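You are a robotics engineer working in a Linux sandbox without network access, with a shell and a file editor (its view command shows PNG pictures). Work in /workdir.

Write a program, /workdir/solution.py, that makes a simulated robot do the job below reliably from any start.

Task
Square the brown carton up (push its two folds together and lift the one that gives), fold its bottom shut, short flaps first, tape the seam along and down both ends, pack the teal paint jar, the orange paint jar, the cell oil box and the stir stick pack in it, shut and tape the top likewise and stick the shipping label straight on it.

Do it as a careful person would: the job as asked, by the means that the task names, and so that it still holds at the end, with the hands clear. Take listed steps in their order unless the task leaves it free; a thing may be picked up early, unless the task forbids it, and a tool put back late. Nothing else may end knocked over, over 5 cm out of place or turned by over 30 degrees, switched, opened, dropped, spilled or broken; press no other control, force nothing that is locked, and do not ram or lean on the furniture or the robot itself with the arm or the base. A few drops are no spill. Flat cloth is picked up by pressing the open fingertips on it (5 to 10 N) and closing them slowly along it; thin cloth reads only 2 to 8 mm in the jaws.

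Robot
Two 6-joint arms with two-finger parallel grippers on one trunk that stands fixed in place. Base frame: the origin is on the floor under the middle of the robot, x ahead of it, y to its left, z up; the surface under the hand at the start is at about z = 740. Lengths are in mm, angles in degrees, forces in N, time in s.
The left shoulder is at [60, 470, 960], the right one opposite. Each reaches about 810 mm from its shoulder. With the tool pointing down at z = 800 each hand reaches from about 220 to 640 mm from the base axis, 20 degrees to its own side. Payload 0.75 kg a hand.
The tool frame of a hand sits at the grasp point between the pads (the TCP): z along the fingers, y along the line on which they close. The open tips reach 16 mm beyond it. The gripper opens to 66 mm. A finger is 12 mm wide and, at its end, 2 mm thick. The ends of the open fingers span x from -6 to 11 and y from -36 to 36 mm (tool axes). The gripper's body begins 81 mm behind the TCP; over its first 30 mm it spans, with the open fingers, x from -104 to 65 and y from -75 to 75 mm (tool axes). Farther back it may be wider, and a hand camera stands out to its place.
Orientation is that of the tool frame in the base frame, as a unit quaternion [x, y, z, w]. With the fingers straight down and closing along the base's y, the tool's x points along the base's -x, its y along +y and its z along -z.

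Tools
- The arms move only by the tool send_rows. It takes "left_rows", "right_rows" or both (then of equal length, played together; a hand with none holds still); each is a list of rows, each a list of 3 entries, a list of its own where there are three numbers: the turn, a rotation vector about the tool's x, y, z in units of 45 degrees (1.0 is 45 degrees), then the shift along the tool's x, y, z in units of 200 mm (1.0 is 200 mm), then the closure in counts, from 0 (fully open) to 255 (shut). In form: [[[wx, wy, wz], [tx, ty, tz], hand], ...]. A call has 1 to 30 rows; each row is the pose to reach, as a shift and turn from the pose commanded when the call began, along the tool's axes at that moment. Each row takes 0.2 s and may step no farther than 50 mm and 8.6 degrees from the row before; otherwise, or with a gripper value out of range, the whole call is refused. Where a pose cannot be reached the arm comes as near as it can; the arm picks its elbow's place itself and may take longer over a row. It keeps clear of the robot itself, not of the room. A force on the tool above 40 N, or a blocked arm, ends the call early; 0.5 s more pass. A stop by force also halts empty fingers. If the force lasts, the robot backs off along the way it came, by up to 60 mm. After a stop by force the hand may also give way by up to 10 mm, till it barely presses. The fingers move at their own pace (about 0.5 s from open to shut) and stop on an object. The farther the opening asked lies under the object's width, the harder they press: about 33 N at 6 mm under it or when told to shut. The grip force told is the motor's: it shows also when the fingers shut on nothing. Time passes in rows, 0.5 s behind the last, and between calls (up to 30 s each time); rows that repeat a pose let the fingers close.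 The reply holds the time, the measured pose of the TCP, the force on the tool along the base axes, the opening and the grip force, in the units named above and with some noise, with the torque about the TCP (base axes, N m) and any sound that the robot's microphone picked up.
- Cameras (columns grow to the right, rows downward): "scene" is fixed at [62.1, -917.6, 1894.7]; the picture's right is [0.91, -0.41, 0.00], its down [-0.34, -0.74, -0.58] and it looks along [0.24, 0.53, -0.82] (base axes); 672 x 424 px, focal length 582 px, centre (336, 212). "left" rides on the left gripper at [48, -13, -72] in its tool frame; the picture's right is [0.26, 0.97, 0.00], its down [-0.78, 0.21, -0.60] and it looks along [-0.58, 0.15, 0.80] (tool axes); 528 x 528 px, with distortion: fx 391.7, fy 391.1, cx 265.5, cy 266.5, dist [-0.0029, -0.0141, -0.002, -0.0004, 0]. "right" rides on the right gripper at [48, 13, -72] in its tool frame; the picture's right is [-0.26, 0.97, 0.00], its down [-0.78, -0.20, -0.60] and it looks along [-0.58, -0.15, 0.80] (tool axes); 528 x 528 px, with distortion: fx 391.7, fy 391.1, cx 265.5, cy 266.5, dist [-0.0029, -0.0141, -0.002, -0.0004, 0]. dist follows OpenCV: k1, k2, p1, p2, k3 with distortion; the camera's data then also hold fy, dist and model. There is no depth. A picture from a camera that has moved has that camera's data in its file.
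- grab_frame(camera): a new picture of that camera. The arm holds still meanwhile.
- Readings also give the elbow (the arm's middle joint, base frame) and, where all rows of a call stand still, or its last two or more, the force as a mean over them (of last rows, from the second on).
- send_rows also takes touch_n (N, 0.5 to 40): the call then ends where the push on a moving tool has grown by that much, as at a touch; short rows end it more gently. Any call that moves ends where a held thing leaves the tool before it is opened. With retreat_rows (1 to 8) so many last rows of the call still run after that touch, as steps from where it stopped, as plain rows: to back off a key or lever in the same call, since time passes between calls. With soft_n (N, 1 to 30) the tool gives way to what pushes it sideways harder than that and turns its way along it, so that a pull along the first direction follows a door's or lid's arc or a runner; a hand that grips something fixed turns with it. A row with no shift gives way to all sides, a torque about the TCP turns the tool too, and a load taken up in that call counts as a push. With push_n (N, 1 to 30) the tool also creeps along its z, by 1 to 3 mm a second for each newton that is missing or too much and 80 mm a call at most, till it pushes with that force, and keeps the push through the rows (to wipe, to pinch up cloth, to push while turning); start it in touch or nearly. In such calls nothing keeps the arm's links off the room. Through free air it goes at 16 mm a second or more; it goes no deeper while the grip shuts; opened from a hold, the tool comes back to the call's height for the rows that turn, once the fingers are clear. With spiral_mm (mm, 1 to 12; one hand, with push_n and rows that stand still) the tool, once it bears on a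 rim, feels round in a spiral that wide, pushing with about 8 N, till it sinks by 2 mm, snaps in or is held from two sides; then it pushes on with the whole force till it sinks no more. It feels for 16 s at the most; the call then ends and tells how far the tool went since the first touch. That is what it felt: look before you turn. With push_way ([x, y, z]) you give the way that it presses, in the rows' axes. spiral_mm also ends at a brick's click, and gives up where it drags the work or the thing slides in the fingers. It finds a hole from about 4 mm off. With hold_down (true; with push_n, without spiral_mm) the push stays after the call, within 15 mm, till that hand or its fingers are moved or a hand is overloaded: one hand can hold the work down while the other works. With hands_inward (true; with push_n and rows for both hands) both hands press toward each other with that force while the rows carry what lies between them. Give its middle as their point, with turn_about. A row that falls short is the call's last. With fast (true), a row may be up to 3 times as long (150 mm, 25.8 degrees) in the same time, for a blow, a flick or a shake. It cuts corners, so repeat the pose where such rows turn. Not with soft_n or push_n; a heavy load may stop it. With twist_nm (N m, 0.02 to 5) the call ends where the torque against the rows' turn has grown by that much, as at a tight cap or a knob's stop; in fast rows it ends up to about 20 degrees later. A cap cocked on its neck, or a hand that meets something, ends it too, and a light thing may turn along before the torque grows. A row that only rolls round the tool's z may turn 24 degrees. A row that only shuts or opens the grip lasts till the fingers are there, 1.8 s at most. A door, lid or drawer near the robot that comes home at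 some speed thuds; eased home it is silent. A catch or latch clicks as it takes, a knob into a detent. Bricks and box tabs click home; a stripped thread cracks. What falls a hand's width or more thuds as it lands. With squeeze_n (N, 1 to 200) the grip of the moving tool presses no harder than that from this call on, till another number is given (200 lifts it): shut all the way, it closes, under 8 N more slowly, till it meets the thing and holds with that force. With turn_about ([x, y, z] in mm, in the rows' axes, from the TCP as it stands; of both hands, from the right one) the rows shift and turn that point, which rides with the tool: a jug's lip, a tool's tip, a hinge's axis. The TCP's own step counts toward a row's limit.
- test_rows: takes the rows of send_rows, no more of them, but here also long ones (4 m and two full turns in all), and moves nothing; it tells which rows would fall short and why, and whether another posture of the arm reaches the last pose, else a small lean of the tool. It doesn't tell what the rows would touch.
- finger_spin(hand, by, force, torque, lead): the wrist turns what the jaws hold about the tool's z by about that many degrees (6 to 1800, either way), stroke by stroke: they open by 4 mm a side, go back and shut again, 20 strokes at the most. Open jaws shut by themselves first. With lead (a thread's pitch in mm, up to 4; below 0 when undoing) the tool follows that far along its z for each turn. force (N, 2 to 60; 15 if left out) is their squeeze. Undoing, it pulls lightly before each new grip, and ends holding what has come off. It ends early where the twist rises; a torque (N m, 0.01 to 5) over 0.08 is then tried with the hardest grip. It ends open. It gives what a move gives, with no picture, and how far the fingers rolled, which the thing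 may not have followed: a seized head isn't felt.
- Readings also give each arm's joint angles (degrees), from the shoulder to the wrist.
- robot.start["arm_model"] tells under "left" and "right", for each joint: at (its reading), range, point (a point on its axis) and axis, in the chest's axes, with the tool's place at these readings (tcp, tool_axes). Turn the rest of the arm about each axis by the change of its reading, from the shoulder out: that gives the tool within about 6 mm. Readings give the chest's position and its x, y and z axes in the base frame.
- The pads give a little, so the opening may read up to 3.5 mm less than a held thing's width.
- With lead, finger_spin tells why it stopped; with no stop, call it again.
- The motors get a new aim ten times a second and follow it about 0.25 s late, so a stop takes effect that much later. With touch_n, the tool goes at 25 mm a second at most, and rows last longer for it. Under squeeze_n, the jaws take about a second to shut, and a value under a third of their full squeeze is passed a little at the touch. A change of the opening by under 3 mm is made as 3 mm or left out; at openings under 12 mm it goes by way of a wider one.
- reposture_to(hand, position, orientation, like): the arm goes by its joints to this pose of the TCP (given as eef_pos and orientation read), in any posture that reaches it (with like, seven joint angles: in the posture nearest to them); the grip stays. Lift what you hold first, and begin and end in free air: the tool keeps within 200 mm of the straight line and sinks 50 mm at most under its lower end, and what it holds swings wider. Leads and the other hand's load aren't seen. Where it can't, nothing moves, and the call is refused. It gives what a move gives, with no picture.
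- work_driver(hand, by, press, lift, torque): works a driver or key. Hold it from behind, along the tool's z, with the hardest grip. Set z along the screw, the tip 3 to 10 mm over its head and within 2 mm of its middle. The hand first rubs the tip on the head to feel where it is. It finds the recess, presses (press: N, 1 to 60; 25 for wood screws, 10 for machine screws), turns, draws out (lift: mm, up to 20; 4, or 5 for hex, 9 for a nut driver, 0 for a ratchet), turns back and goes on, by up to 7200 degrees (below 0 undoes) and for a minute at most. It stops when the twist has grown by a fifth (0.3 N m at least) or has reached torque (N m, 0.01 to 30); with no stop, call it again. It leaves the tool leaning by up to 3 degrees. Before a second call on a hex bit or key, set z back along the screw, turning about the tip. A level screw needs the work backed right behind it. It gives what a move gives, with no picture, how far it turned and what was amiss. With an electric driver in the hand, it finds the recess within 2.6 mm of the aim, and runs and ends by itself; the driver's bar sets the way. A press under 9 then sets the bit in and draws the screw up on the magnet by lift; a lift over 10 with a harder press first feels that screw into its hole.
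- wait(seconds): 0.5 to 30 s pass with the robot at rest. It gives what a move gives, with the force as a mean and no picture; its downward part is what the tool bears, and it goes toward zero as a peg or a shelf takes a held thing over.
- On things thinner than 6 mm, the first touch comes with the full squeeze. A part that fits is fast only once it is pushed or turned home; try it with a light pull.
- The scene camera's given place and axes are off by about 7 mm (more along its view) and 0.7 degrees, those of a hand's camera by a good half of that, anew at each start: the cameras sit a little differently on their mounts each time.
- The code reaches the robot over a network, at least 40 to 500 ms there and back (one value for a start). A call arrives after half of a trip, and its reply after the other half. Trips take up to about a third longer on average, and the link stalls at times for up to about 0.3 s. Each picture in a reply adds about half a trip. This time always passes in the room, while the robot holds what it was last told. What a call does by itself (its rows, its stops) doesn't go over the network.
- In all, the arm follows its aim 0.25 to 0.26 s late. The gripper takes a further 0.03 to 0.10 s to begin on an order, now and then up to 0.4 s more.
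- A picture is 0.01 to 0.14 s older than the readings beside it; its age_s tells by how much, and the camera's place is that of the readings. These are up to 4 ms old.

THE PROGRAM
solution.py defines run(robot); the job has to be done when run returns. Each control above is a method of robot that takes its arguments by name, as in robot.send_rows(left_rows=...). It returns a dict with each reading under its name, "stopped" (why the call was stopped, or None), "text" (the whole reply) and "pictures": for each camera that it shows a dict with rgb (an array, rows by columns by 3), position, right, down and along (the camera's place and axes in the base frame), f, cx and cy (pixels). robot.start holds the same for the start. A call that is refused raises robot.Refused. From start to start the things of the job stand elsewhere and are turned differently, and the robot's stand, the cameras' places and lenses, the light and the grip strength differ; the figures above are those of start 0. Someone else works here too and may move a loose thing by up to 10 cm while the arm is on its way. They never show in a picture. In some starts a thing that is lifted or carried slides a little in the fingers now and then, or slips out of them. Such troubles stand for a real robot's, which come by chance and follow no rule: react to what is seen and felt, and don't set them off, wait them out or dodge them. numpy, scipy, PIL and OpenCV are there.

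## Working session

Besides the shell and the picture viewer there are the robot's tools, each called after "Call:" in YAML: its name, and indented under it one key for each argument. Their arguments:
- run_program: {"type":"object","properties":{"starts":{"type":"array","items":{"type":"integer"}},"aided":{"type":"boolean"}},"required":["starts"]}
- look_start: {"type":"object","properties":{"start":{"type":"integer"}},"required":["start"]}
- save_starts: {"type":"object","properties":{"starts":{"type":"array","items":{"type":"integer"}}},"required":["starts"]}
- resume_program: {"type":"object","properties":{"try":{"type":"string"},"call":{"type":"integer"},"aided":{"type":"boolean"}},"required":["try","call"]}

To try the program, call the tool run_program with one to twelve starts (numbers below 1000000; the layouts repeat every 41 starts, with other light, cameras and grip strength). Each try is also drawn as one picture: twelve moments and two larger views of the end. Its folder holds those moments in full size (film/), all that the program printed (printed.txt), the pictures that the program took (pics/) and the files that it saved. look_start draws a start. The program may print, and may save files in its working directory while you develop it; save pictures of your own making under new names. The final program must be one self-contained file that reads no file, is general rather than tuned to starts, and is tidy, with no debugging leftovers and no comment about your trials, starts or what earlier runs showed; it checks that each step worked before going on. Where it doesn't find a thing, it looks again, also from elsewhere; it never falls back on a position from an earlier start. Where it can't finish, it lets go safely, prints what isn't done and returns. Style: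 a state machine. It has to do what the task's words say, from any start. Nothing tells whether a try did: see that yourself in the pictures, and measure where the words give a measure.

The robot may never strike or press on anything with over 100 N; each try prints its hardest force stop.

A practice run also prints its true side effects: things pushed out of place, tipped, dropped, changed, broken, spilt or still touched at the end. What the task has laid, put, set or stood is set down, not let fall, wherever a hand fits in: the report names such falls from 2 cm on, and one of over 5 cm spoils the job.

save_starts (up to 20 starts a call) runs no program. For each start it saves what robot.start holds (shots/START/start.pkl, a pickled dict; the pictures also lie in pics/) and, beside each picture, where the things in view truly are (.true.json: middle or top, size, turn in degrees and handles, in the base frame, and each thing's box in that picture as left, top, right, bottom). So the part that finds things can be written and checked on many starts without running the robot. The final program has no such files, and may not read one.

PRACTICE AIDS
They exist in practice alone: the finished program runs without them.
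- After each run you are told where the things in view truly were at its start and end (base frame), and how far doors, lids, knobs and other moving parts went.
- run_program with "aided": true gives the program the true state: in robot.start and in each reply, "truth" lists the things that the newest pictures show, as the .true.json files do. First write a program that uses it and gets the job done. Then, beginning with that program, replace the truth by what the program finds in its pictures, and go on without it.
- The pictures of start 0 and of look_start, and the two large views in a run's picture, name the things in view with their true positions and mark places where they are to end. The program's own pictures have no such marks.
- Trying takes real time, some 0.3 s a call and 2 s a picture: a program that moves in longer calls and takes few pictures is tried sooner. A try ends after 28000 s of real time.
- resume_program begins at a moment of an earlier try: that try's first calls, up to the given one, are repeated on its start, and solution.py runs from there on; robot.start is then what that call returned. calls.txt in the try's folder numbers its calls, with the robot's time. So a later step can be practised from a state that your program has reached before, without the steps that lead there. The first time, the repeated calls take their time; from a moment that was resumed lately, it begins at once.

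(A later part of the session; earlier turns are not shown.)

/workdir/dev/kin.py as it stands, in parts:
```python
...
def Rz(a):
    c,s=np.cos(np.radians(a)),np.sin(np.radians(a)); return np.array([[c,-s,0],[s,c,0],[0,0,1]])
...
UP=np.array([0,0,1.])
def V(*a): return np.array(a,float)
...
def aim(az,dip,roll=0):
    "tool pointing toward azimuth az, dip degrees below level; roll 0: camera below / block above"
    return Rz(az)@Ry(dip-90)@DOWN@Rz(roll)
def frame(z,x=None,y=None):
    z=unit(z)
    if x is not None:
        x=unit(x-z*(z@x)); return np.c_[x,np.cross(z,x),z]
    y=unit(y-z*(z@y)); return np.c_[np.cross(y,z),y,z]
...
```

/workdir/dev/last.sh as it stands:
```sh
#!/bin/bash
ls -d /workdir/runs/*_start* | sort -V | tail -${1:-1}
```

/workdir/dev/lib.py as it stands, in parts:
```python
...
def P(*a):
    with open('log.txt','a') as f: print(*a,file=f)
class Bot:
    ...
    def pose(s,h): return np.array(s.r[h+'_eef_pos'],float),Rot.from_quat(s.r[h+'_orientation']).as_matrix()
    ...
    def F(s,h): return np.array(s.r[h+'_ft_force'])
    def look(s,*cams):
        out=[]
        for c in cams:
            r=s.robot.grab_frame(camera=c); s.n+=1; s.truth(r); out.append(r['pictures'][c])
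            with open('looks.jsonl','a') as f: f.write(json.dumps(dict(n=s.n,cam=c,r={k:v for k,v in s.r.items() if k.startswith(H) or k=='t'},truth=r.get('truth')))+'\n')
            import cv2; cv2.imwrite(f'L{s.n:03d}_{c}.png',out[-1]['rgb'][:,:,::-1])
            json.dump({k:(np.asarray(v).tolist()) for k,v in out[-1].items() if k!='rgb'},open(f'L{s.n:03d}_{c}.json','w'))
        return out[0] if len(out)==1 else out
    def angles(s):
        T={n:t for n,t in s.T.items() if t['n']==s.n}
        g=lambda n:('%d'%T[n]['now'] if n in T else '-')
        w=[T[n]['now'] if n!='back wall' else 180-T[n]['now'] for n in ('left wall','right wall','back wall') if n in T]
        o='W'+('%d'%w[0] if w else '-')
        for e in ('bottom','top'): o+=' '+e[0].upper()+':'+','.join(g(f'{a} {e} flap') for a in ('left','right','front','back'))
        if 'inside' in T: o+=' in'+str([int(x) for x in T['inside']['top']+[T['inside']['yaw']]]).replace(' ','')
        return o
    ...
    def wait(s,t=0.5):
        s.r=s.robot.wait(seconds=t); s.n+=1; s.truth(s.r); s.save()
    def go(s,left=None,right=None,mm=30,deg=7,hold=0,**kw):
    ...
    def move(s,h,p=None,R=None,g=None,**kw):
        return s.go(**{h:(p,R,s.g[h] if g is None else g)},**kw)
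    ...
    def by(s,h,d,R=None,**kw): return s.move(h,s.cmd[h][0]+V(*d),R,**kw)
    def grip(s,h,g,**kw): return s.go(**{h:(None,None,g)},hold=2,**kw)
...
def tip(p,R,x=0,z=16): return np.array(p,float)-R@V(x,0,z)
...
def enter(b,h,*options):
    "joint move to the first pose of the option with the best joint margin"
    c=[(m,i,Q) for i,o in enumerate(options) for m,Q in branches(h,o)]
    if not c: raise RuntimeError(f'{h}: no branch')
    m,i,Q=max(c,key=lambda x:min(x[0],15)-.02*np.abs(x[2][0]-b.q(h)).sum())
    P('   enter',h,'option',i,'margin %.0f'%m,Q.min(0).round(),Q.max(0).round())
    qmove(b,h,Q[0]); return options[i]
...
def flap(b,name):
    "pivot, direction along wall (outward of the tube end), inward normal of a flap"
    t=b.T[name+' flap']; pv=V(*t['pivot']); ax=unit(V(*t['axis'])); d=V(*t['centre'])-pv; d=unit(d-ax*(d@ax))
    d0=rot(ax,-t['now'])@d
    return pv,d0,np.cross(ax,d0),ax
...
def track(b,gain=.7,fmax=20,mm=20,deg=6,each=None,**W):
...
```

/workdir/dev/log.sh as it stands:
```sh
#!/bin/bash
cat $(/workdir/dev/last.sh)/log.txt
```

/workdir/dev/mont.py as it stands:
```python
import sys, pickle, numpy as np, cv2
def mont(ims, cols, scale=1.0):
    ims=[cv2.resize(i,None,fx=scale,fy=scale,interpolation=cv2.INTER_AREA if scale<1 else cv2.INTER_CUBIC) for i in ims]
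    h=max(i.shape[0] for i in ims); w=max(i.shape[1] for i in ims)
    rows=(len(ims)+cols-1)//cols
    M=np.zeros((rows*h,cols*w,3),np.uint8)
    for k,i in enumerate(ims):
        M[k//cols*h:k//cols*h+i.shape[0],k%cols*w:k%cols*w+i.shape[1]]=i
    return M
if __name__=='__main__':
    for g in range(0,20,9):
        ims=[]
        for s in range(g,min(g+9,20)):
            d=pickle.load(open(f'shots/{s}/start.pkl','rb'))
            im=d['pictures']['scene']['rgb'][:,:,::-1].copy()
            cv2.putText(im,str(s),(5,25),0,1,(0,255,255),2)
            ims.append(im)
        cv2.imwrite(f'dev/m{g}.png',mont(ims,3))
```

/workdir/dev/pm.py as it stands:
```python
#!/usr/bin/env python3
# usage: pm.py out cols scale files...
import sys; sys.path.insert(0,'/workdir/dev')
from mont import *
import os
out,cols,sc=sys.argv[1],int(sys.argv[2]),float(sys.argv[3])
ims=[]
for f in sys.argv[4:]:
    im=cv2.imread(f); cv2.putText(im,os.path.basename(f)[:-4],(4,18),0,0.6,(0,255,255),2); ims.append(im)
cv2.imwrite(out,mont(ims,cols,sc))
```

```bash
cd /workdir; dev/log.sh | cut -c1-150 | tail -24 | sed 's/ T:[^ ]*//'; d=$(dev/last.sh); python3 dev/pm.py dev/a.png 3 0.6 $(ls $d/L*_scene.png | tail -3)
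```

```text
#71 r p[ 358 -290 1024] e[ 2  0 -2] F[7 2 0] g66 W80 B:0,0,0,-3 in[355,-124,911,-89] 
#72 l p[349  20 966] e[-2  2  0] F[-6  5 -1] g66 W80 B:0,0,0,-3 in[355,-124,911,-89] 
#72 r p[ 355 -289  969] e[-2  1  3] F[2 1 4] g66 W80 B:0,0,0,-3 in[355,-124,911,-89] 
#73 l e[0 1 0] f[  6 -10  -2] r e[-2 -2 -4] f[ 6  4 -3] W80 B:0,0,0,-3 in[355,-124,911,-89] 
#74 l e[0 0 1] f[ 5 -8 -2] r e[-1 -1 -5] f[2 0 5] W80 B:0,0,0,-3 in[355,-124,911,-89] 
#75 l e[ 0  2 -1] f[  8 -14  -3] r e[ 0 -2 -3] f[1 0 8] W80 B:0,0,0,-3 in[355,-124,911,-89] 
#76 l e[0 1 0] f[  7 -12  -3] r e[ 0 -2 -2] f[0 0 9] W80 B:0,0,0,-3 in[355,-124,911,-87] 
#77 l e[0 1 1] f[  8 -14  -4] r e[ 1 -1  0] f[-1 -1  9] W80 B:1,1,0,-3 in[351,-123,911,-80] 
#78 l e[3 1 0] f[ 3 -7 -1] r e[ 0 -2  1] f[2 3 6] W74 B:3,3,0,-3 in[341,-117,911,-74] 
#79 l e[-1  0  0] f[ 4 -9 -1] r e[-1  0  4] f[ 6  7 -1] W59 B:3,3,0,-3 in[329,-99,911,-58] 
#80 l e[ 0 -1  0] f[ 2 -5 -1] r e[-1  1  4] f[ 9  9 -7] W54 B:2,2,0,-3 in[308,-94,911,-48] 
#81 l e[ 0 -1  6] f[ 3 -7 -5] r e[ 2 -2  1] f[ 5  8 -5] W46 B:3,4,0,-4 in[306,-81,911,-45] 
#82 l e[0 0 5] f[ 4 -9 -8] r e[-1  1  1] f[ 5  7 -4] W39 B:3,3,-1,-7 in[307,-75,911,-34] 
#83 l e[ 0 -3 10] f[  3  -7 -14] r e[0 0 1] f[ 5  6 -5] W35 B:5,2,-2,-9 in[307,-72,911,-32] 
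#84 l e[ 1 -4 14] f[  1  -3 -20] r e[1 1 3] f[ 5  6 -8] W34 B:8,2,-5,-11 in[306,-72,911,-31] 
#85 l e[ 1 -4 13] f[ -1   0 -25] r e[0 1 1] f[ 2  3 -5] W34 B:8,1,-5,-11 in[306,-72,911,-31] 
#87 l e[ 1 -3 19] f[  4  -9 -42] r e[-1  1  0] f[ 1  2 -5] W37 B:10,1,-6,-14 in[307,-73,911,-34] 
#88 l e[ 2 -4 26] f[  9 -17 -44] r e[0 1 2] f[ 2  2 -7] W39 B:13,1,-8,-14 in[307,-73,911,-36] 
#89 l e[ 2 -9 30] f[  6 -10 -43] r e[0 1 1] f[ 0  1 -6] W40 B:14,1,-10,-14 in[307,-74,911,-37] 
#90 l e[  2 -13  34] f[  1   0 -44] r e[-1  4  1] f[-2 -3 -5] W41 B:15,1,-10,-14 in[306,-73,911,-38] 
#91 l e[  3 -11  34] f[  2  -2 -47] r e[1 0 0] f[-3 -4 -4] W43 B:16,1,-10,-14 in[307,-74,911,-40] 
#93 l p[357 -40 960] e[  5   1 -14] F[  9 -10  -1] g66 W58 B:4,1,-1,-8 
#93 r p[ 356 -230  972] e[ 1  1 -1] F[ 6  3 -2] g66 W58 B:4,1,-1,-8 
rest W58 B:4,1,-1,-8
```

View /workdir/dev/a.png

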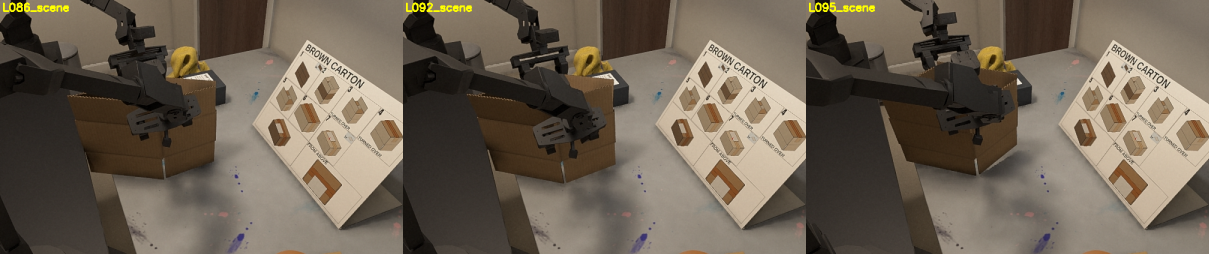

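```bash
cd /workdir
cat > solution.py <<'E'
import sys; sys.path.insert(0,'/workdir/dev')
from lib import *
def run(robot):
    b=Bot(robot); X=V(1,0,0); Y=V(0,1,0)
    b.look('scene')
    pv,d,n,ax=flap(b,'left bottom'); pv=V(434,-35,914); n=-Y; d=UP
    def T(a):
        t=np.radians(a); R=aim(-80,np.interp(a,[0,60,140],[35,45,60]),180); r=np.interp(a,[60,140],[58,35]); s=np.interp(a,[45,120],[32,65])
        return tip(pv-X*s+r*(np.cos(t)*d+np.sin(t)*n)-4*(np.cos(t)*n-np.sin(t)*d),R),R
    b.by('left',(-20,90,60))
    enter(b,'left',[(T(-30)[0]+Y*60,T(0)[1])]+[T(a) for a in (-30,0,60,150)])
    b.go(left=T(-30))
    track(b,left=[T(a) for a in (-20,-10,0,10,20,30,40,50,60,75,90,90)])
    b.look('scene','left')
    b.go(left=[T(a) for a in (75,60,45,30)]); b.wait(2); P('rest',b.angles())
    track(b,left=[T(a) for a in (45,60,75,90,105,120,135,150,150)])
    b.look('scene','left')
    b.go(left=[T(a) for a in (120,90,60,30)]); b.wait(2); P('rest',b.angles())
E
python3 dev/dry.py 032_start7 62
```

```text
DRY OK
   enter left option 0 margin 29 [37. 14. 71. 17. 32. 86.] [ 55.  36. 106.  71.  45. 146.]
   qmove left [ 37.  -1. 136. -76. -34.  52.] [ 37.  14. 106.  71.  36.  86.] low 927
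```

Call:
resume_program:
  try: "032_start7"
  call: 62
  aided: true

```text
start 7: the program ran to its end; ended at 176 s after 34 calls; force stops 0; side effects: kit box back bottom is still touched; picture: runs/036_start7/film.png
truly, at the start (base frame, mm): brown carton middle [393.0, -88.0, 742.0], turned -87.0 degrees; teal paint jar middle [440.0, 258.0, 769.0], turned -91.0 degrees; brown carton inside top [349.0, -90.0, 818.0], turned -87.0 degrees; orange paint jar middle [438.0, 158.0, 769.0], turned -91.0 degrees; cell oil box middle [341.0, 275.0, 766.0], turned -91.0 degrees; stir stick pack middle [339.0, 172.0, 761.0], turned -91.0 degrees; shipping label middle [576.0, 122.0, 815.0], turned -91.0 degrees; order board middle [384.0, 209.0, 744.0], turned -91.0 degrees; brown carton left bottom flap middle [307.0, -62.0, 748.0], turned to 0.0 degrees (shut 90.0, open 0.0); brown carton front bottom flap middle [305.0, -92.0, 742.0], turned to 0.0 degrees (shut 90.0, open 0.0); brown carton left wall middle [392.0, -58.0, 748.0], turned to 2.0 degrees (shut 90.0, open 0.0); brown carton back bottom flap middle [312.0, -242.0, 751.0], turned to 0.0 degrees (shut 90.0, open 0.0); brown carton back wall middle [401.0, -238.0, 751.0], turned to 178.0 degrees (shut 90.0, open 0.0); brown carton left top flap middle [477.0, -53.0, 748.0], turned to 0.0 degrees (shut 90.0, open 0.0); brown carton front top flap middle [482.0, -83.0, 742.0], turned to 0.0 degrees (shut 90.0, open 0.0); brown carton right bottom flap middle [318.0, -272.0, 744.0], turned to -0.0 degrees (shut 90.0, open 0.0)
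truly, at the end (base frame, mm): brown carton middle [273.0, -132.0, 870.0], turned -89.0 degrees; teal paint jar middle [440.0, 258.0, 769.0], turned -91.0 degrees; brown carton inside top [351.0, -131.0, 913.0], turned -89.0 degrees; orange paint jar middle [439.0, 158.0, 769.0], turned -91.0 degrees; cell oil box middle [341.0, 275.0, 766.0], turned -91.0 degrees; stir stick pack middle [339.0, 172.0, 761.0], turned -91.0 degrees; shipping label middle [576.0, 122.0, 815.0], turned -91.0 degrees; brown carton back bottom flap middle [432.0, -137.0, 955.0], turned to -4.8 degrees (shut 90.0, open 0.0); brown carton left bottom flap middle [348.0, -64.0, 925.0], turned to 75.4 degrees (shut 90.0, open 0.0); brown carton back wall middle [427.0, -137.0, 866.0], turned to 92.9 degrees (shut 90.0, open 0.0); brown carton left wall middle [348.0, -28.0, 868.0], turned to 87.1 degrees (shut 90.0, open 0.0); brown carton right bottom flap middle [354.0, -241.0, 953.0], turned to -0.0 degrees (shut 90.0, open 0.0); brown carton front bottom flap middle [274.0, -132.0, 959.0], turned to -1.4 degrees (shut 90.0, open 0.0); brown carton right wall middle [352.0, -241.0, 868.0], turned to 87.1 degrees (shut 90.0, open 0.0); brown carton left top flap middle [346.0, -27.0, 783.0], turned to -1.3 degrees (shut 90.0, open 0.0); brown carton back top flap middle [423.0, -137.0, 778.0], turned to 1.8 degrees (shut 90.0, open 0.0)
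truly, parts that move: brown carton left bottom flap turns from 90 (shut) to 0 (open) degrees: 0 at the start, 0 to 125.6 on the way, 75.4 at the end; brown carton front bottom flap turns from 90 (shut) to 0 (open) degrees: 0 at the start, -8.8 to 0.4 on the way, -1.4 at the end; brown carton left wall turns from 90 (shut) to 0 (open) degrees: 2 at the start, 2 to 87.1 on the way, 87.1 at the end; brown carton back bottom flap turns from 90 (shut) to 0 (open) degrees: 0 at the start, -7.9 to 0 on the way, -4.8 at the end; brown carton back wall turns from 90 (shut) to 0 (open) degrees: 178 at the start, 92.9 to 178 on the way, 92.9 at the end; brown carton left top flap turns from 90 (shut) to 0 (open) degrees: 0 at the start, -1.4 to 0 on the way, -1.3 at the end; brown carton front top flap turns from 90 (shut) to 0 (open) degrees: 0 at the start, -0.3 to 3.1 on the way, -0.3 at the end; brown carton right bottom flap turns from 90 (shut) to 0 (open) degrees: -0 at the start, -0 to -0 on the way, -0 at the end
```

```bash
cd /workdir; dev/log.sh | cut -c1-150 | tail -28 | sed 's/ T:[^ ]*//'; d=$(dev/last.sh); python3 dev/pm.py dev/a.png 2 0.6 $(ls $d/L*.png | tail -4)
```

```text
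#65 l p[420 131 931] e[-2  3 -1] F[-7  4  0] g0 W81 B:0,0,0,-5 in[358,-123,912,-89] 
#66 l p[398  73 972] e[-1  3  0] F[-7  5  0] g0 W81 B:0,0,0,-5 in[358,-123,912,-89] 
#67 l p[396  11 970] e[-4  1 -1] F[-5  7  0] g0 W81 B:0,0,0,-5 in[359,-123,912,-89] 
#68 l e[1 1 2] f[  9 -13  -4] W81 B:0,0,0,-5 in[359,-123,912,-89] 
#69 l e[1 1 0] f[  8 -11  -3] W81 B:0,0,0,-5 in[359,-123,912,-89] 
#70 l e[1 1 0] f[  9 -13  -3] W81 B:0,0,0,-5 in[359,-123,912,-89] 
#71 l e[4 3 0] f[ 5 -9 -2] W81 B:4,0,0,-5 in[359,-123,912,-89] 
#72 l e[5 5 1] f[  8 -16  -4] W81 B:10,0,0,-5 in[359,-123,912,-89] 
#73 l e[7 5 1] f[  7 -16  -4] W82 B:17,0,0,-5 in[358,-126,912,-89] 
#74 l e[5 3 3] f[  6 -16  -6] W84 B:27,0,0,-6 in[357,-130,911,-89] 
#75 l e[5 2 3] f[  2 -11  -6] W84 B:36,0,-1,-6 in[357,-130,911,-89] 
#76 l e[6 2 5] f[-1 -8 -7] W84 B:46,0,-2,-6 in[357,-130,911,-89] 
#77 l e[6 1 9] f[ -3  -6 -12] W84 B:57,0,-5,-6 in[356,-130,911,-89] 
#78 l e[ 7 -1 16] f[ -5  -5 -20] W84 B:65,0,-7,-7 in[355,-130,911,-89] 
#79 l e[ 5 -1 14] f[ -6  -4 -26] W84 B:67,0,-8,-7 in[354,-130,911,-89] 
#82 l p[401 -50 964] e[  1  -1 -13] F[ 10 -10  -1] g0 W83 B:34,0,-1,-5 in[357,-129,911,-89] 
rest W83 B:34,0,-1,-5 in[357,-129,911,-89]
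#84 l e[-3  2 10] f[ 1 -1  3] W83 B:34,0,-1,-5 in[357,-129,911,-89] 
#85 l e[ 5  3 11] f[ 2 -5 -3] W84 B:41,0,-2,-5 in[357,-130,911,-89] 
#86 l e[ 9  2 10] f[-2 -1 -7] W84 B:55,0,-3,-6 in[357,-131,911,-89] 
#87 l e[12  2 15] f[ -6   2 -14] W84 B:64,0,-5,-6 in[356,-132,911,-89] 
#88 l e[14 -1 21] f[-10   7 -24] W85 B:70,0,-7,-7 in[354,-132,911,-89] 
#89 l e[-25  -8 -11] f[ -3   6 -10] W86 B:123,0,-1,-6 in[348,-131,911,-88] 
#90 l e[-25 -11  -4] f[  1   7 -10] W86 B:125,0,-1,-6 in[349,-129,911,-89] 
#91 l e[-21 -14   1] f[-1 16 -8] W86 B:125,0,-3,-5 in[349,-125,911,-91] 
#92 l e[-19 -13   1] f[ 0 22 -7] W86 B:125,0,-3,-5 in[350,-124,911,-92] 
#95 l p[401 -49 965] e[  1  -1 -12] F[  9 -11  -1] g0 W87 B:75,0,-1,-4 in[351,-131,913,-89] 
rest W87 B:75,0,-1,-4 in[351,-131,913,-89]
```

View /workdir/dev/a.png

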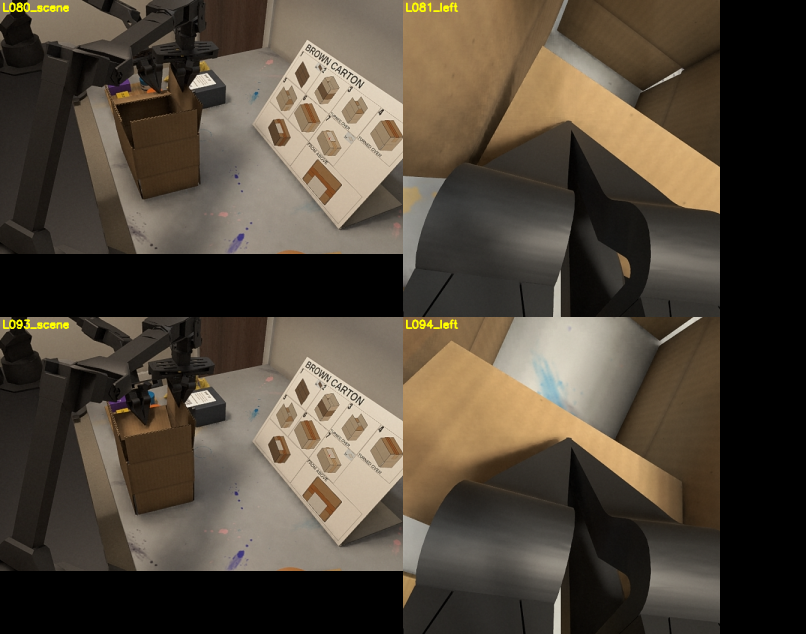

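```bash
cd /workdir
cat >> dev/lib.py <<'E'
def box(b):
    "centre on the table, across (to the far side) and along (to the left) of a standing carton"
    t=b.T['inside']; ey=-Rz(t['yaw'])@V(1,0,0)
    if ey[1]<0: ey=-ey
    return V(*t['top'][:2],740),np.cross(ey,UP),ey
def az(v): return np.degrees(np.arctan2(v[1],v[0]))
def longpinch(B,h,side,a,zh,r=58,inset=14,lean=25,flip=1):
    "pose pinching the long flap on side (+1 far) at the hand's end, flap folded by a"
    c,ex,ey=B; e=-ey if h=='left' else ey; t=np.radians(a); n=-side*ex
    d=np.cos(t)*UP+np.sin(t)*n; z=np.cos(np.radians(lean))*e-np.sin(np.radians(lean))*d
    return c+side*77*ex-e*(103-inset)+UP*(zh-740)+r*d,frame(z,x=-flip*d)
def shortpush(B,h,a,zh,s,roll=0):
    c,ex,ey=B; n=-ey if h=='left' else ey; t=np.radians(a)
    R=aim(az(n)+(10 if h=='left' else -10),np.interp(a,[0,60,140],[35,45,60]),roll); r=np.interp(a,[60,140],[58,35])
    return tip(c-107*n+s*ex+UP*(zh-744)+r*(np.cos(t)*UP+np.sin(t)*n)-4*(np.cos(t)*n-np.sin(t)*UP),R),R
def back(P_,d): return P_[0]-P_[1][:,2]*d,P_[1]
E
cat > solution.py <<'E'
import sys; sys.path.insert(0,'/workdir/dev')
from lib import *
def run(robot):
    b=Bot(robot); X=V(1,0,0); Y=V(0,1,0)
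    b.look('scene'); B=box(b); P('!',B)
    b.by('left',(-20,110,40),g=60)
    o=enter(b,'left',*[[back(longpinch(B,'left',-1,0,918,flip=f),60)]+[longpinch(B,'left',-1,a,918,flip=f) for a in (0,30,60,95)] for f in (1,-1)])
    b.mem['lf']=1 if o[1][1][2,0]<0 else -1
    track(b,left=[o[0],o[1],o[1]]); b.look('left'); b.grip('left',255)
    b.grip('right',100); b.by('right',(0,0,45)); b.move('right',V(400,-290,1050),aim(60,70,-30),g=255)
    b.look('scene'); B=box(b); P('!',B)
    T=lambda a,roll=0: shortpush(B,'right',a,918,np.interp(a,[45,120],[-40,-5]),roll)
    o=enter(b,'right',*[[(T(-30,k)[0]+UP*50-Y*20,T(-30,k)[1])]+[T(a,k) for a in (-30,0,60,150)] for k in (0,)])
    b.go(right=T(-30))
    track(b,right=[T(a) for a in (-15,0,10,20,30,40,50,60,75,90,105,120,135,150,150)])
    b.go(right=[T(a) for a in (120,90,60,30)]); b.wait(2); P('rest',b.angles())
    b.by('right',(0,-100,30),g=60); b.look('scene'); B=box(b); P('!',B)
    track(b,left=[longpinch(B,'left',-1,a,914,flip=b.mem['lf']) for a in (0,15,30,45,60,75,90,95)])
    b.look('scene')
E
python3 dev/dry.py 036_start7 95; tail -2 runs/036_start7/calls.txt
```

```text
DRY OK
! (array([ 351., -131.,  740.]), array([ 1.,  0., -0.]), array([-0.,  1.,  0.]))
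   enter left option 1 margin 21 [43.  7. 85. 90. 29. 64.] [ 58.  49. 116. 105.  78. 139.]
   qmove left [ 41.   9. 100.  50.  39. 110.] [ 53.   7. 116.  95.  32.  67.] low 1001
! (array([ 351., -131.,  740.]), array([ 1.,  0., -0.]), array([-0.,  1.,  0.]))
   enter right option 0 margin 37 [   1.  -20.  126.   39.   39. -116.] [ 29.   2. 141.  69.  68. -80.]
   qmove right [ 22.  -6. 101.  13.  70. -71.] [   1.  -20.  135.   60.   68. -106.] low 1021
! (array([ 351., -131.,  740.]), array([ 1.,  0., -0.]), array([-0.,  1.,  0.]))
95 173.6 s send_rows
96 176.2 s wait
```

Call:
resume_program:
  try: "036_start7"
  call: 96
  aided: true

```text
start 7: the program ran to its end; ended at 219 s after 35 calls; force stops 1, the hardest at 40 N; side effects: kit box front bottom is still touched; picture: runs/037_start7/film.png
truly, at the start (base frame, mm): brown carton middle [393.0, -88.0, 742.0], turned -87.0 degrees; teal paint jar middle [440.0, 258.0, 769.0], turned -91.0 degrees; brown carton inside top [349.0, -90.0, 818.0], turned -87.0 degrees; orange paint jar middle [438.0, 158.0, 769.0], turned -91.0 degrees; cell oil box middle [341.0, 275.0, 766.0], turned -91.0 degrees; stir stick pack middle [339.0, 172.0, 761.0], turned -91.0 degrees; shipping label middle [576.0, 122.0, 815.0], turned -91.0 degrees; order board middle [384.0, 209.0, 744.0], turned -91.0 degrees; brown carton left bottom flap middle [307.0, -62.0, 748.0], turned to 0.0 degrees (shut 90.0, open 0.0); brown carton front bottom flap middle [305.0, -92.0, 742.0], turned to 0.0 degrees (shut 90.0, open 0.0); brown carton left wall middle [392.0, -58.0, 748.0], turned to 2.0 degrees (shut 90.0, open 0.0); brown carton back bottom flap middle [312.0, -242.0, 751.0], turned to 0.0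 degrees (shut 90.0, open 0.0); brown carton back wall middle [401.0, -238.0, 751.0], turned to 178.0 degrees (shut 90.0, open 0.0); brown carton left top flap middle [477.0, -53.0, 748.0], turned to 0.0 degrees (shut 90.0, open 0.0); brown carton front top flap middle [482.0, -83.0, 742.0], turned to 0.0 degrees (shut 90.0, open 0.0); brown carton right bottom flap middle [318.0, -272.0, 744.0], turned to -0.0 degrees (shut 90.0, open 0.0)
truly, at the end (base frame, mm): brown carton middle [338.0, -129.0, 874.0], turned -92.0 degrees; cell oil box middle [341.0, 275.0, 766.0], turned -91.0 degrees; stir stick pack middle [339.0, 172.0, 761.0], turned -91.0 degrees; shipping label middle [576.0, 122.0, 815.0], turned -91.0 degrees; brown carton left bottom flap middle [420.0, -63.0, 926.0], turned to 72.2 degrees (shut 90.0, open 0.0); brown carton front bottom flap middle [347.0, -129.0, 962.0], turned to 4.0 degrees (shut 90.0, open 0.0); brown carton left wall middle [418.0, -26.0, 868.0], turned to 88.4 degrees (shut 90.0, open 0.0); brown carton right bottom flap middle [418.0, -219.0, 947.0], turned to 32.9 degrees (shut 90.0, open 0.0); brown carton back bottom flap middle [500.0, -138.0, 951.0], turned to -3.8 degrees (shut 90.0, open 0.0); brown carton right wall middle [411.0, -240.0, 868.0], turned to 88.4 degrees (shut 90.0, open 0.0); brown carton left top flap middle [412.0, -25.0, 783.0], turned to -1.3 degrees (shut 90.0, open 0.0); brown carton back wall middle [491.0, -138.0, 862.0], turned to 91.6 degrees (shut 90.0, open 0.0); brown carton front top flap middle [328.0, -128.0, 786.0], turned to -5.1 degrees (shut 90.0, open 0.0); brown carton right top flap middle [404.0, -239.0, 784.0], turned to 1.4 degrees (shut 90.0, open 0.0); brown carton back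 top flap middle [474.0, -137.0, 776.0], turned to 15.4 degrees (shut 90.0, open 0.0); order board middle [384.0, 209.0, 744.0], turned -91.0 degrees
truly, parts that move: brown carton left bottom flap turns from 90 (shut) to 0 (open) degrees: 0 at the start, 0 to 125.6 on the way, 72.2 at the end; brown carton front bottom flap turns from 90 (shut) to 0 (open) degrees: 0 at the start, -8.8 to 5.5 on the way, 4 at the end; brown carton left wall turns from 90 (shut) to 0 (open) degrees: 2 at the start, 2 to 89.3 on the way, 88.4 at the end; brown carton back bottom flap turns from 90 (shut) to 0 (open) degrees: 0 at the start, -7.9 to 0 on the way, -3.8 at the end; brown carton back wall turns from 90 (shut) to 0 (open) degrees: 178 at the start, 90.7 to 178 on the way, 91.6 at the end; brown carton left top flap turns from 90 (shut) to 0 (open) degrees: 0 at the start, -1.4 to 0 on the way, -1.3 at the end; brown carton front top flap turns from 90 (shut) to 0 (open) degrees: 0 at the start, -14.7 to 3.3 on the way, -5.1 at the end; brown carton right bottom flap turns from 90 (shut) to 0 (open) degrees: -0 at the start, -0 to 63.2 on the way, 32.9 at the end
```

```bash
cd /workdir; dev/log.sh | cut -c1-150 | tail -44 | sed 's/ T:[^ ]*//'; d=$(dev/last.sh); python3 dev/pm.py dev/a.png 2 0.6 $(ls $d/L*.png | tail -4)
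```

```text
resumed from /workdir/runs/036_start7/states.pkl 96 dist 0.7
! (array([ 351., -131.,  740.]), array([ 1.,  0., -0.]), array([-0.,  1.,  0.]))
#98 l p[ 380   58 1013] e[ 0 -3 -4] F[ 7 -7  0] g50 W87 B:74,0,-1,-4 in[353,-132,913,-89] 
   enter left option 1 margin 21 [43.  7. 85. 90. 29. 64.] [ 58.  49. 116. 105.  78. 139.]
   qmove left [ 41.   9. 100.  50.  39. 110.] [ 53.   7. 116.  95.  32.  67.] low 1001
#99 l p[276  11 995] e[ 5  0 -6] F[ 6 -8 -2] g50 W87 B:74,0,-1,-4 in[353,-132,913,-89] 
#100 l e[-1  1 -1] f[-11  23  11] W87 B:74,0,-1,-4 in[353,-132,913,-89] 
#101 l e[-4  3  4] f[  6 -15  -3] W87 B:74,0,-1,-4 in[353,-132,913,-89] 
#102 l e[-2  0  0] f[ 3 -7  1] W87 B:74,0,-1,-4 in[353,-132,913,-89] 
#104 l p[268 -44 976] e[-4  1 -2] F[-4  6  2] g2 W87 B:74,0,2,-3 in[353,-135,914,-89] 
#105 r p[ 439 -137  982] e[-1  3  4] F[-5 -4 -3] g40 W87 B:74,0,2,-3 in[357,-133,914,-88] 
#106 r p[ 438 -142 1027] e[-2 -2  3] F[-13 -10  -6] g40 W87 B:74,0,2,-3 in[357,-133,914,-88] 
#107 r p[ 402 -291 1048] e[ 2 -1 -2] F[8 3 1] g0 W87 B:74,0,2,-3 in[357,-132,914,-87] 
! (array([ 357., -132.,  740.]), array([ 1. ,  0.1, -0. ]), array([-0.1,  1. ,  0. ]))
   enter right option 0 margin 41 [   0.  -17.  124.   39.   41. -117.] [ 27.   4. 137.  67.  70. -83.]
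   qmove right [ 22.  -6. 101.  13.  70. -71.] [   0.  -17.  132.   60.   70. -108.] low 1020
#109 r p[ 323 -306 1021] e[ 1  0 -1] F[6 1 0] g0 W87 B:74,0,2,-3 in[358,-132,914,-87] 
#110 r p[ 324 -286  975] e[1 0 4] F[1 0 3] g0 W87 B:74,0,2,-3 in[358,-132,914,-87] 
#111 r e[-3  0 -6] f[-2 -3  4] W87 B:74,0,2,-3 in[358,-132,914,-87] 
#112 r e[-4 -1 -4] f[3 2 5] W87 B:74,0,2,-3 in[358,-132,914,-87] 
#113 r e[ 1 -3 -2] f[0 1 6] W87 B:74,5,2,-3 in[359,-131,914,-87] 
#114 r e[ 3 -3  1] f[0 4 5] W88 B:72,12,2,-3 in[364,-128,914,-86] 
#115 r e[ 1 -1  5] f[ 7 11 -7] W88 B:72,24,2,-3 in[364,-128,914,-86] 
#116 r e[0 0 3] f[ 6 12 -9] W88 B:72,35,2,-3 in[365,-129,913,-87] 
#117 r e[-2  1  2] f[  9  14 -12] W88 B:72,44,3,-3 in[364,-128,913,-87] 
#118 r e[-1  1  2] f[  9  12 -13] W88 B:72,56,2,-3 in[365,-127,912,-87] 
#119 r e[ 1  2 10] f[ 16  21 -32] W88 B:72,63,3,-3 in[371,-125,911,-87] 
#120 r e[ 5  3 22] f[ 25  28 -56] W88 B:72,62,5,-3 in[376,-121,910,-85] 
#121 r e[ 8  4 30] f[-2 -2  2] W89 B:72,60,5,-3 in[380,-119,910,-83] stopped in row 1 (right hand): the force on the tool passed 
#122 r p[ 321 -224  977] e[1 3 1] F[ 8  4 -1] g0 W88 B:72,32,3,-3 in[369,-127,911,-88] 
rest W88 B:72,32,3,-3 in[369,-127,911,-88]
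#124 r p[ 316 -324 1003] e[-3  4 -4] F[ 0  0 -4] g51 W88 B:72,32,3,-3 in[370,-126,911,-87] 
! (array([ 370., -126.,  740.]), array([ 1. ,  0.1, -0. ]), array([-0.1,  1. ,  0. ]))
#126 l e[-2  3  0] f[  8 -24   0] W88 B:72,32,3,-3 in[378,-124,912,-85] 
#127 l e[4 2 7] f[  5 -18  -4] W88 B:72,32,4,-3 in[395,-124,915,-85] 
#128 l e[6 2 8] f[  3 -15  -8] W88 B:72,32,4,-3 in[403,-130,914,-91] 
#129 l e[ 4  1 11] f[  4 -18 -14] W88 B:72,32,4,-3 in[415,-130,910,-92] 
#130 l e[-1 -3 27] f[-1  1  1] W88 B:72,32,4,-3 in[418,-131,913,-92] stopped in row 4 (left hand): the arm was blocked; the comma
```

View /workdir/dev/a.png

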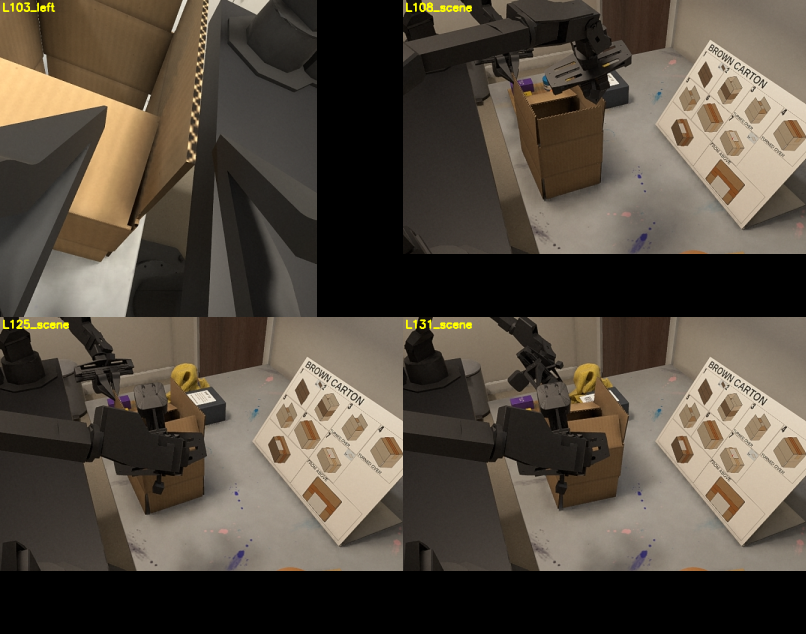

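```bash
cd /workdir
cat > solution.py <<'E'
import sys; sys.path.insert(0,'/workdir/dev')
from lib import *
def run(robot):
    b=Bot(robot); X=V(1,0,0); Y=V(0,1,0)
    for i in range(3): b.wait(30); P(b.angles(),b.F('left'))
    b.by('left',(0,10,70),mm=10); b.wait(1); P('rest',b.angles()); b.wait(30); P('rest',b.angles())
E

```

```text
(no output)
```

Call:
resume_program:
  try: "036_start7"
  call: 90
  aided: true

```text
start 7: the program ran to its end; ended at 296 s after 6 calls; force stops 0; side effects: kit box back bottom is still touched; picture: runs/038_start7/film.png
truly, at the start (base frame, mm): brown carton middle [393.0, -88.0, 742.0], turned -87.0 degrees; teal paint jar middle [440.0, 258.0, 769.0], turned -91.0 degrees; brown carton inside top [349.0, -90.0, 818.0], turned -87.0 degrees; orange paint jar middle [438.0, 158.0, 769.0], turned -91.0 degrees; cell oil box middle [341.0, 275.0, 766.0], turned -91.0 degrees; stir stick pack middle [339.0, 172.0, 761.0], turned -91.0 degrees; shipping label middle [576.0, 122.0, 815.0], turned -91.0 degrees; order board middle [384.0, 209.0, 744.0], turned -91.0 degrees; brown carton left bottom flap middle [307.0, -62.0, 748.0], turned to 0.0 degrees (shut 90.0, open 0.0); brown carton front bottom flap middle [305.0, -92.0, 742.0], turned to 0.0 degrees (shut 90.0, open 0.0); brown carton left wall middle [392.0, -58.0, 748.0], turned to 2.0 degrees (shut 90.0, open 0.0); brown carton back bottom flap middle [312.0, -242.0, 751.0], turned to 0.0 degrees (shut 90.0, open 0.0); brown carton back wall middle [401.0, -238.0, 751.0], turned to 178.0 degrees (shut 90.0, open 0.0); brown carton left top flap middle [477.0, -53.0, 748.0], turned to 0.0 degrees (shut 90.0, open 0.0); brown carton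 front top flap middle [482.0, -83.0, 742.0], turned to 0.0 degrees (shut 90.0, open 0.0); brown carton right bottom flap middle [318.0, -272.0, 744.0], turned to -0.0 degrees (shut 90.0, open 0.0)
truly, at the end (base frame, mm): brown carton middle [272.0, -133.0, 868.0], turned -88.0 degrees; teal paint jar middle [440.0, 258.0, 769.0], turned -91.0 degrees; brown carton inside top [349.0, -130.0, 912.0], turned -88.0 degrees; orange paint jar middle [439.0, 158.0, 769.0], turned -91.0 degrees; cell oil box middle [341.0, 275.0, 766.0], turned -91.0 degrees; stir stick pack middle [339.0, 172.0, 761.0], turned -91.0 degrees; shipping label middle [576.0, 122.0, 815.0], turned -91.0 degrees; brown carton back bottom flap middle [431.0, -135.0, 955.0], turned to -5.7 degrees (shut 90.0, open 0.0); brown carton left bottom flap middle [346.0, -65.0, 921.0], turned to 79.0 degrees (shut 90.0, open 0.0); brown carton left wall middle [346.0, -27.0, 867.0], turned to 87.2 degrees (shut 90.0, open 0.0); brown carton back wall middle [426.0, -135.0, 866.0], turned to 92.8 degrees (shut 90.0, open 0.0); brown carton front bottom flap middle [272.0, -133.0, 957.0], turned to -1.5 degrees (shut 90.0, open 0.0); brown carton right bottom flap middle [353.0, -241.0, 952.0], turned to -0.0 degrees (shut 90.0, open 0.0); brown carton left top flap middle [345.0, -26.0, 782.0], turned to -1.3 degrees (shut 90.0, open 0.0); brown carton right wall middle [352.0, -241.0, 867.0], turned to 87.2 degrees (shut 90.0, open 0.0); brown carton back top flap middle [425.0, -135.0, 778.0], turned to -0.5 degrees (shut 90.0, open 0.0)
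truly, parts that move: brown carton left bottom flap turns from 90 (shut) to 0 (open) degrees: 0 at the start, 0 to 126 on the way, 79 at the end; brown carton front bottom flap turns from 90 (shut) to 0 (open) degrees: 0 at the start, -8.8 to 0.4 on the way, -1.5 at the end; brown carton left wall turns from 90 (shut) to 0 (open) degrees: 2 at the start, 2 to 87.4 on the way, 87.2 at the end; brown carton back bottom flap turns from 90 (shut) to 0 (open) degrees: 0 at the start, -7.9 to 0 on the way, -5.7 at the end; brown carton back wall turns from 90 (shut) to 0 (open) degrees: 178 at the start, 92.6 to 178 on the way, 92.8 at the end; brown carton left top flap turns from 90 (shut) to 0 (open) degrees: 0 at the start, -1.4 to 0 on the way, -1.3 at the end; brown carton front top flap turns from 90 (shut) to 0 (open) degrees: 0 at the start, 0 to 3.3 on the way, 0.1 at the end; brown carton right bottom flap turns from 90 (shut) to 0 (open) degrees: -0 at the start, -0 to -0 on the way, -0 at the end
```

```bash
cd /workdir; dev/log.sh | cut -c1-150 | tail -44 | sed 's/ T:[^ ]*//'
```

```text
resumed from /workdir/runs/036_start7/states.pkl 90 dist 0.7
W86 B:125,0,-1,-5 in[350,-129,911,-89] [-5.  -1.5  7.4]
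W86 B:126,0,-1,-5 in[350,-128,911,-89] [-4.5 -0.4  8.1]
W86 B:126,0,-1,-5 in[350,-128,911,-89] [-3.7 -0.8  7.6]
#94 l p[357 -38 936] e[ -2   2 -20] F[ 0  0 -5] g0 W87 B:84,0,-1,-5 in[349,-130,912,-89] 
rest W87 B:84,0,-1,-5 in[349,-130,912,-89]
rest W87 B:79,0,-1,-5 in[349,-130,912,-88]
```

```bash
cd /workdir
cat >> dev/lib.py <<'E'
def longpush(B,h,side,a,zh,r=58,dip=42,roll=0,s=0):
    c,ex,ey=B; t=np.radians(a); n=-side*ex; R=aim(az(-ey if h=='left' else ey),dip,roll)
    return tip(c+side*77*ex+s*ey+UP*(zh-740)+r*(np.cos(t)*UP+np.sin(t)*n)-5*(np.cos(t)*n-np.sin(t)*UP),R),R
E
cat > solution.py <<'E'
import sys; sys.path.insert(0,'/workdir/dev')
from lib import *
def run(robot):
    b=Bot(robot); X=V(1,0,0); Y=V(0,1,0)
    B=box(b)
    T=lambda a,roll=0: shortpush(B,'right',a,918,np.interp(a,[15,55],[-40,5]),roll)
    track(b,right=[T(a) for a in (-15,0,10,20,30,40,50,60,75,90,105,120,135,150,150)],fmax=15)
    b.go(right=[T(a) for a in (120,90,60,30)]); b.wait(2); P('rest',b.angles())
    b.by('right',(0,-50,60)); b.grip('left',60); b.by('left',(0,50,50),g=255); b.look('scene'); B=box(b); P('!',B)
    side={'left':-1,'right':1}
    L=lambda h,a: longpush(B,h,side[h],a,918)
    enter(b,'left',[(L('left',-30)[0]+UP*80+Y*80,L('left',0)[1]),L('left',-30),L('left',90)])
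    b.go(**{h:[(L(h,-30)[0]+UP*70,L(h,0)[1]),L(h,-30)] for h in H})
    track(b,**{h:[L(h,a) for a in (-20,-10,0,10,20,30,40,50,60,70,80,90,95,95)] for h in H},fmax=15)
    b.look('scene')
    b.wait(10); P(b.F('left'),b.F('right'))
    b.go(**{h:(b.pose(h)[0]+UP*80,None) for h in H},mm=10); b.wait(2); P('rest',b.angles())
    b.look('scene')
E
python3 dev/dry.py 037_start7 110
```

```text
DRY OK
! (array([ 358., -132.,  740.]), array([ 1. ,  0.1, -0. ]), array([-0.1,  1. ,  0. ]))
   enter left option 0 margin 32 [ 59.  11.  69.  28.  30. -53.] [ 68.  38.  90.  39.  38. -38.]
   qmove left [ 53.   5. 113.  88.  32.  76.] [ 64.  11.  90.  28.  38. -39.] low 1029
```

Call:
resume_program:
  try: "037_start7"
  call: 110
  aided: true

```text
start 7: the program ran to its end; ended at 257 s after 42 calls; force stops 1, the hardest at 42 N; side effects: none; picture: runs/039_start7/film.png
truly, at the start (base frame, mm): brown carton middle [393.0, -88.0, 742.0], turned -87.0 degrees; teal paint jar middle [440.0, 258.0, 769.0], turned -91.0 degrees; brown carton inside top [349.0, -90.0, 818.0], turned -87.0 degrees; orange paint jar middle [438.0, 158.0, 769.0], turned -91.0 degrees; cell oil box middle [341.0, 275.0, 766.0], turned -91.0 degrees; stir stick pack middle [339.0, 172.0, 761.0], turned -91.0 degrees; shipping label middle [576.0, 122.0, 815.0], turned -91.0 degrees; order board middle [384.0, 209.0, 744.0], turned -91.0 degrees; brown carton left bottom flap middle [307.0, -62.0, 748.0], turned to 0.0 degrees (shut 90.0, open 0.0); brown carton front bottom flap middle [305.0, -92.0, 742.0], turned to 0.0 degrees (shut 90.0, open 0.0); brown carton left wall middle [392.0, -58.0, 748.0], turned to 2.0 degrees (shut 90.0, open 0.0); brown carton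 back bottom flap middle [312.0, -242.0, 751.0], turned to 0.0 degrees (shut 90.0, open 0.0); brown carton back wall middle [401.0, -238.0, 751.0], turned to 178.0 degrees (shut 90.0, open 0.0); brown carton left top flap middle [477.0, -53.0, 748.0], turned to 0.0 degrees (shut 90.0, open 0.0); brown carton front top flap middle [482.0, -83.0, 742.0], turned to 0.0 degrees (shut 90.0, open 0.0); brown carton right bottom flap middle [318.0, -272.0, 744.0], turned to -0.0 degrees (shut 90.0, open 0.0)
truly, at the end (base frame, mm): brown carton middle [318.0, -159.0, 848.0], turned 25.0 degrees; teal paint jar middle [440.0, 258.0, 769.0], turned -91.0 degrees; brown carton inside top [406.0, -168.0, 852.0], turned 25.0 degrees; cell oil box middle [341.0, 275.0, 766.0], turned -91.0 degrees; stir stick pack middle [339.0, 172.0, 761.0], turned -91.0 degrees; shipping label middle [576.0, 122.0, 815.0], turned -91.0 degrees; brown carton left top flap middle [349.0, -56.0, 937.0], turned to 28.9 degrees (shut 90.0, open 0.0); brown carton left wall middle [382.0, -129.0, 955.0], turned to 86.9 degrees (shut 90.0, open 0.0); brown carton left bottom flap middle [407.0, -183.0, 919.0], turned to 70.7 degrees (shut 90.0, open 0.0); brown carton back top flap middle [421.0, -14.0, 849.0], turned to -1.5 degrees (shut 90.0, open 0.0); brown carton front top flap middle [281.0, -78.0, 848.0], turned to -0.0 degrees (shut 90.0, open 0.0); brown carton back wall middle [457.0, -95.0, 849.0], turned to 93.1 degrees (shut 90.0, open 0.0); brown carton back bottom flap middle [498.0, -174.0, 849.0], turned to -6.1 degrees (shut 90.0, open 0.0); brown carton front bottom flap middle [354.0, -240.0, 848.0], turned to -1.5 degrees (shut 90.0, open 0.0); brown carton right top flap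 middle [357.0, -47.0, 743.0], turned to 1.2 degrees (shut 90.0, open 0.0); brown carton right bottom flap middle [421.0, -187.0, 773.0], turned to 55.4 degrees (shut 90.0, open 0.0)
truly, parts that move: brown carton left bottom flap turns from 90 (shut) to 0 (open) degrees: 0 at the start, 0 to 75.4 on the way, 70.7 at the end; brown carton front bottom flap turns from 90 (shut) to 0 (open) degrees: 0 at the start, -7.2 to 4.8 on the way, -1.5 at the end; brown carton left wall turns from 90 (shut) to 0 (open) degrees: 2 at the start, 2 to 94.2 on the way, 86.9 at the end; brown carton back bottom flap turns from 90 (shut) to 0 (open) degrees: 0 at the start, -6.1 to 0 on the way, -6.1 at the end; brown carton back wall turns from 90 (shut) to 0 (open) degrees: 178 at the start, 85.8 to 178 on the way, 93.1 at the end; brown carton left top flap turns from 90 (shut) to 0 (open) degrees: 0 at the start, -1.3 to 51.9 on the way, 28.9 at the end; brown carton front top flap turns from 90 (shut) to 0 (open) degrees: 0 at the start, -1.2 to 0.9 on the way, -0 at the end; brown carton right bottom flap turns from 90 (shut) to 0 (open) degrees: -0 at the start, -0 to 100.1 on the way, 55.4 at the end
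```

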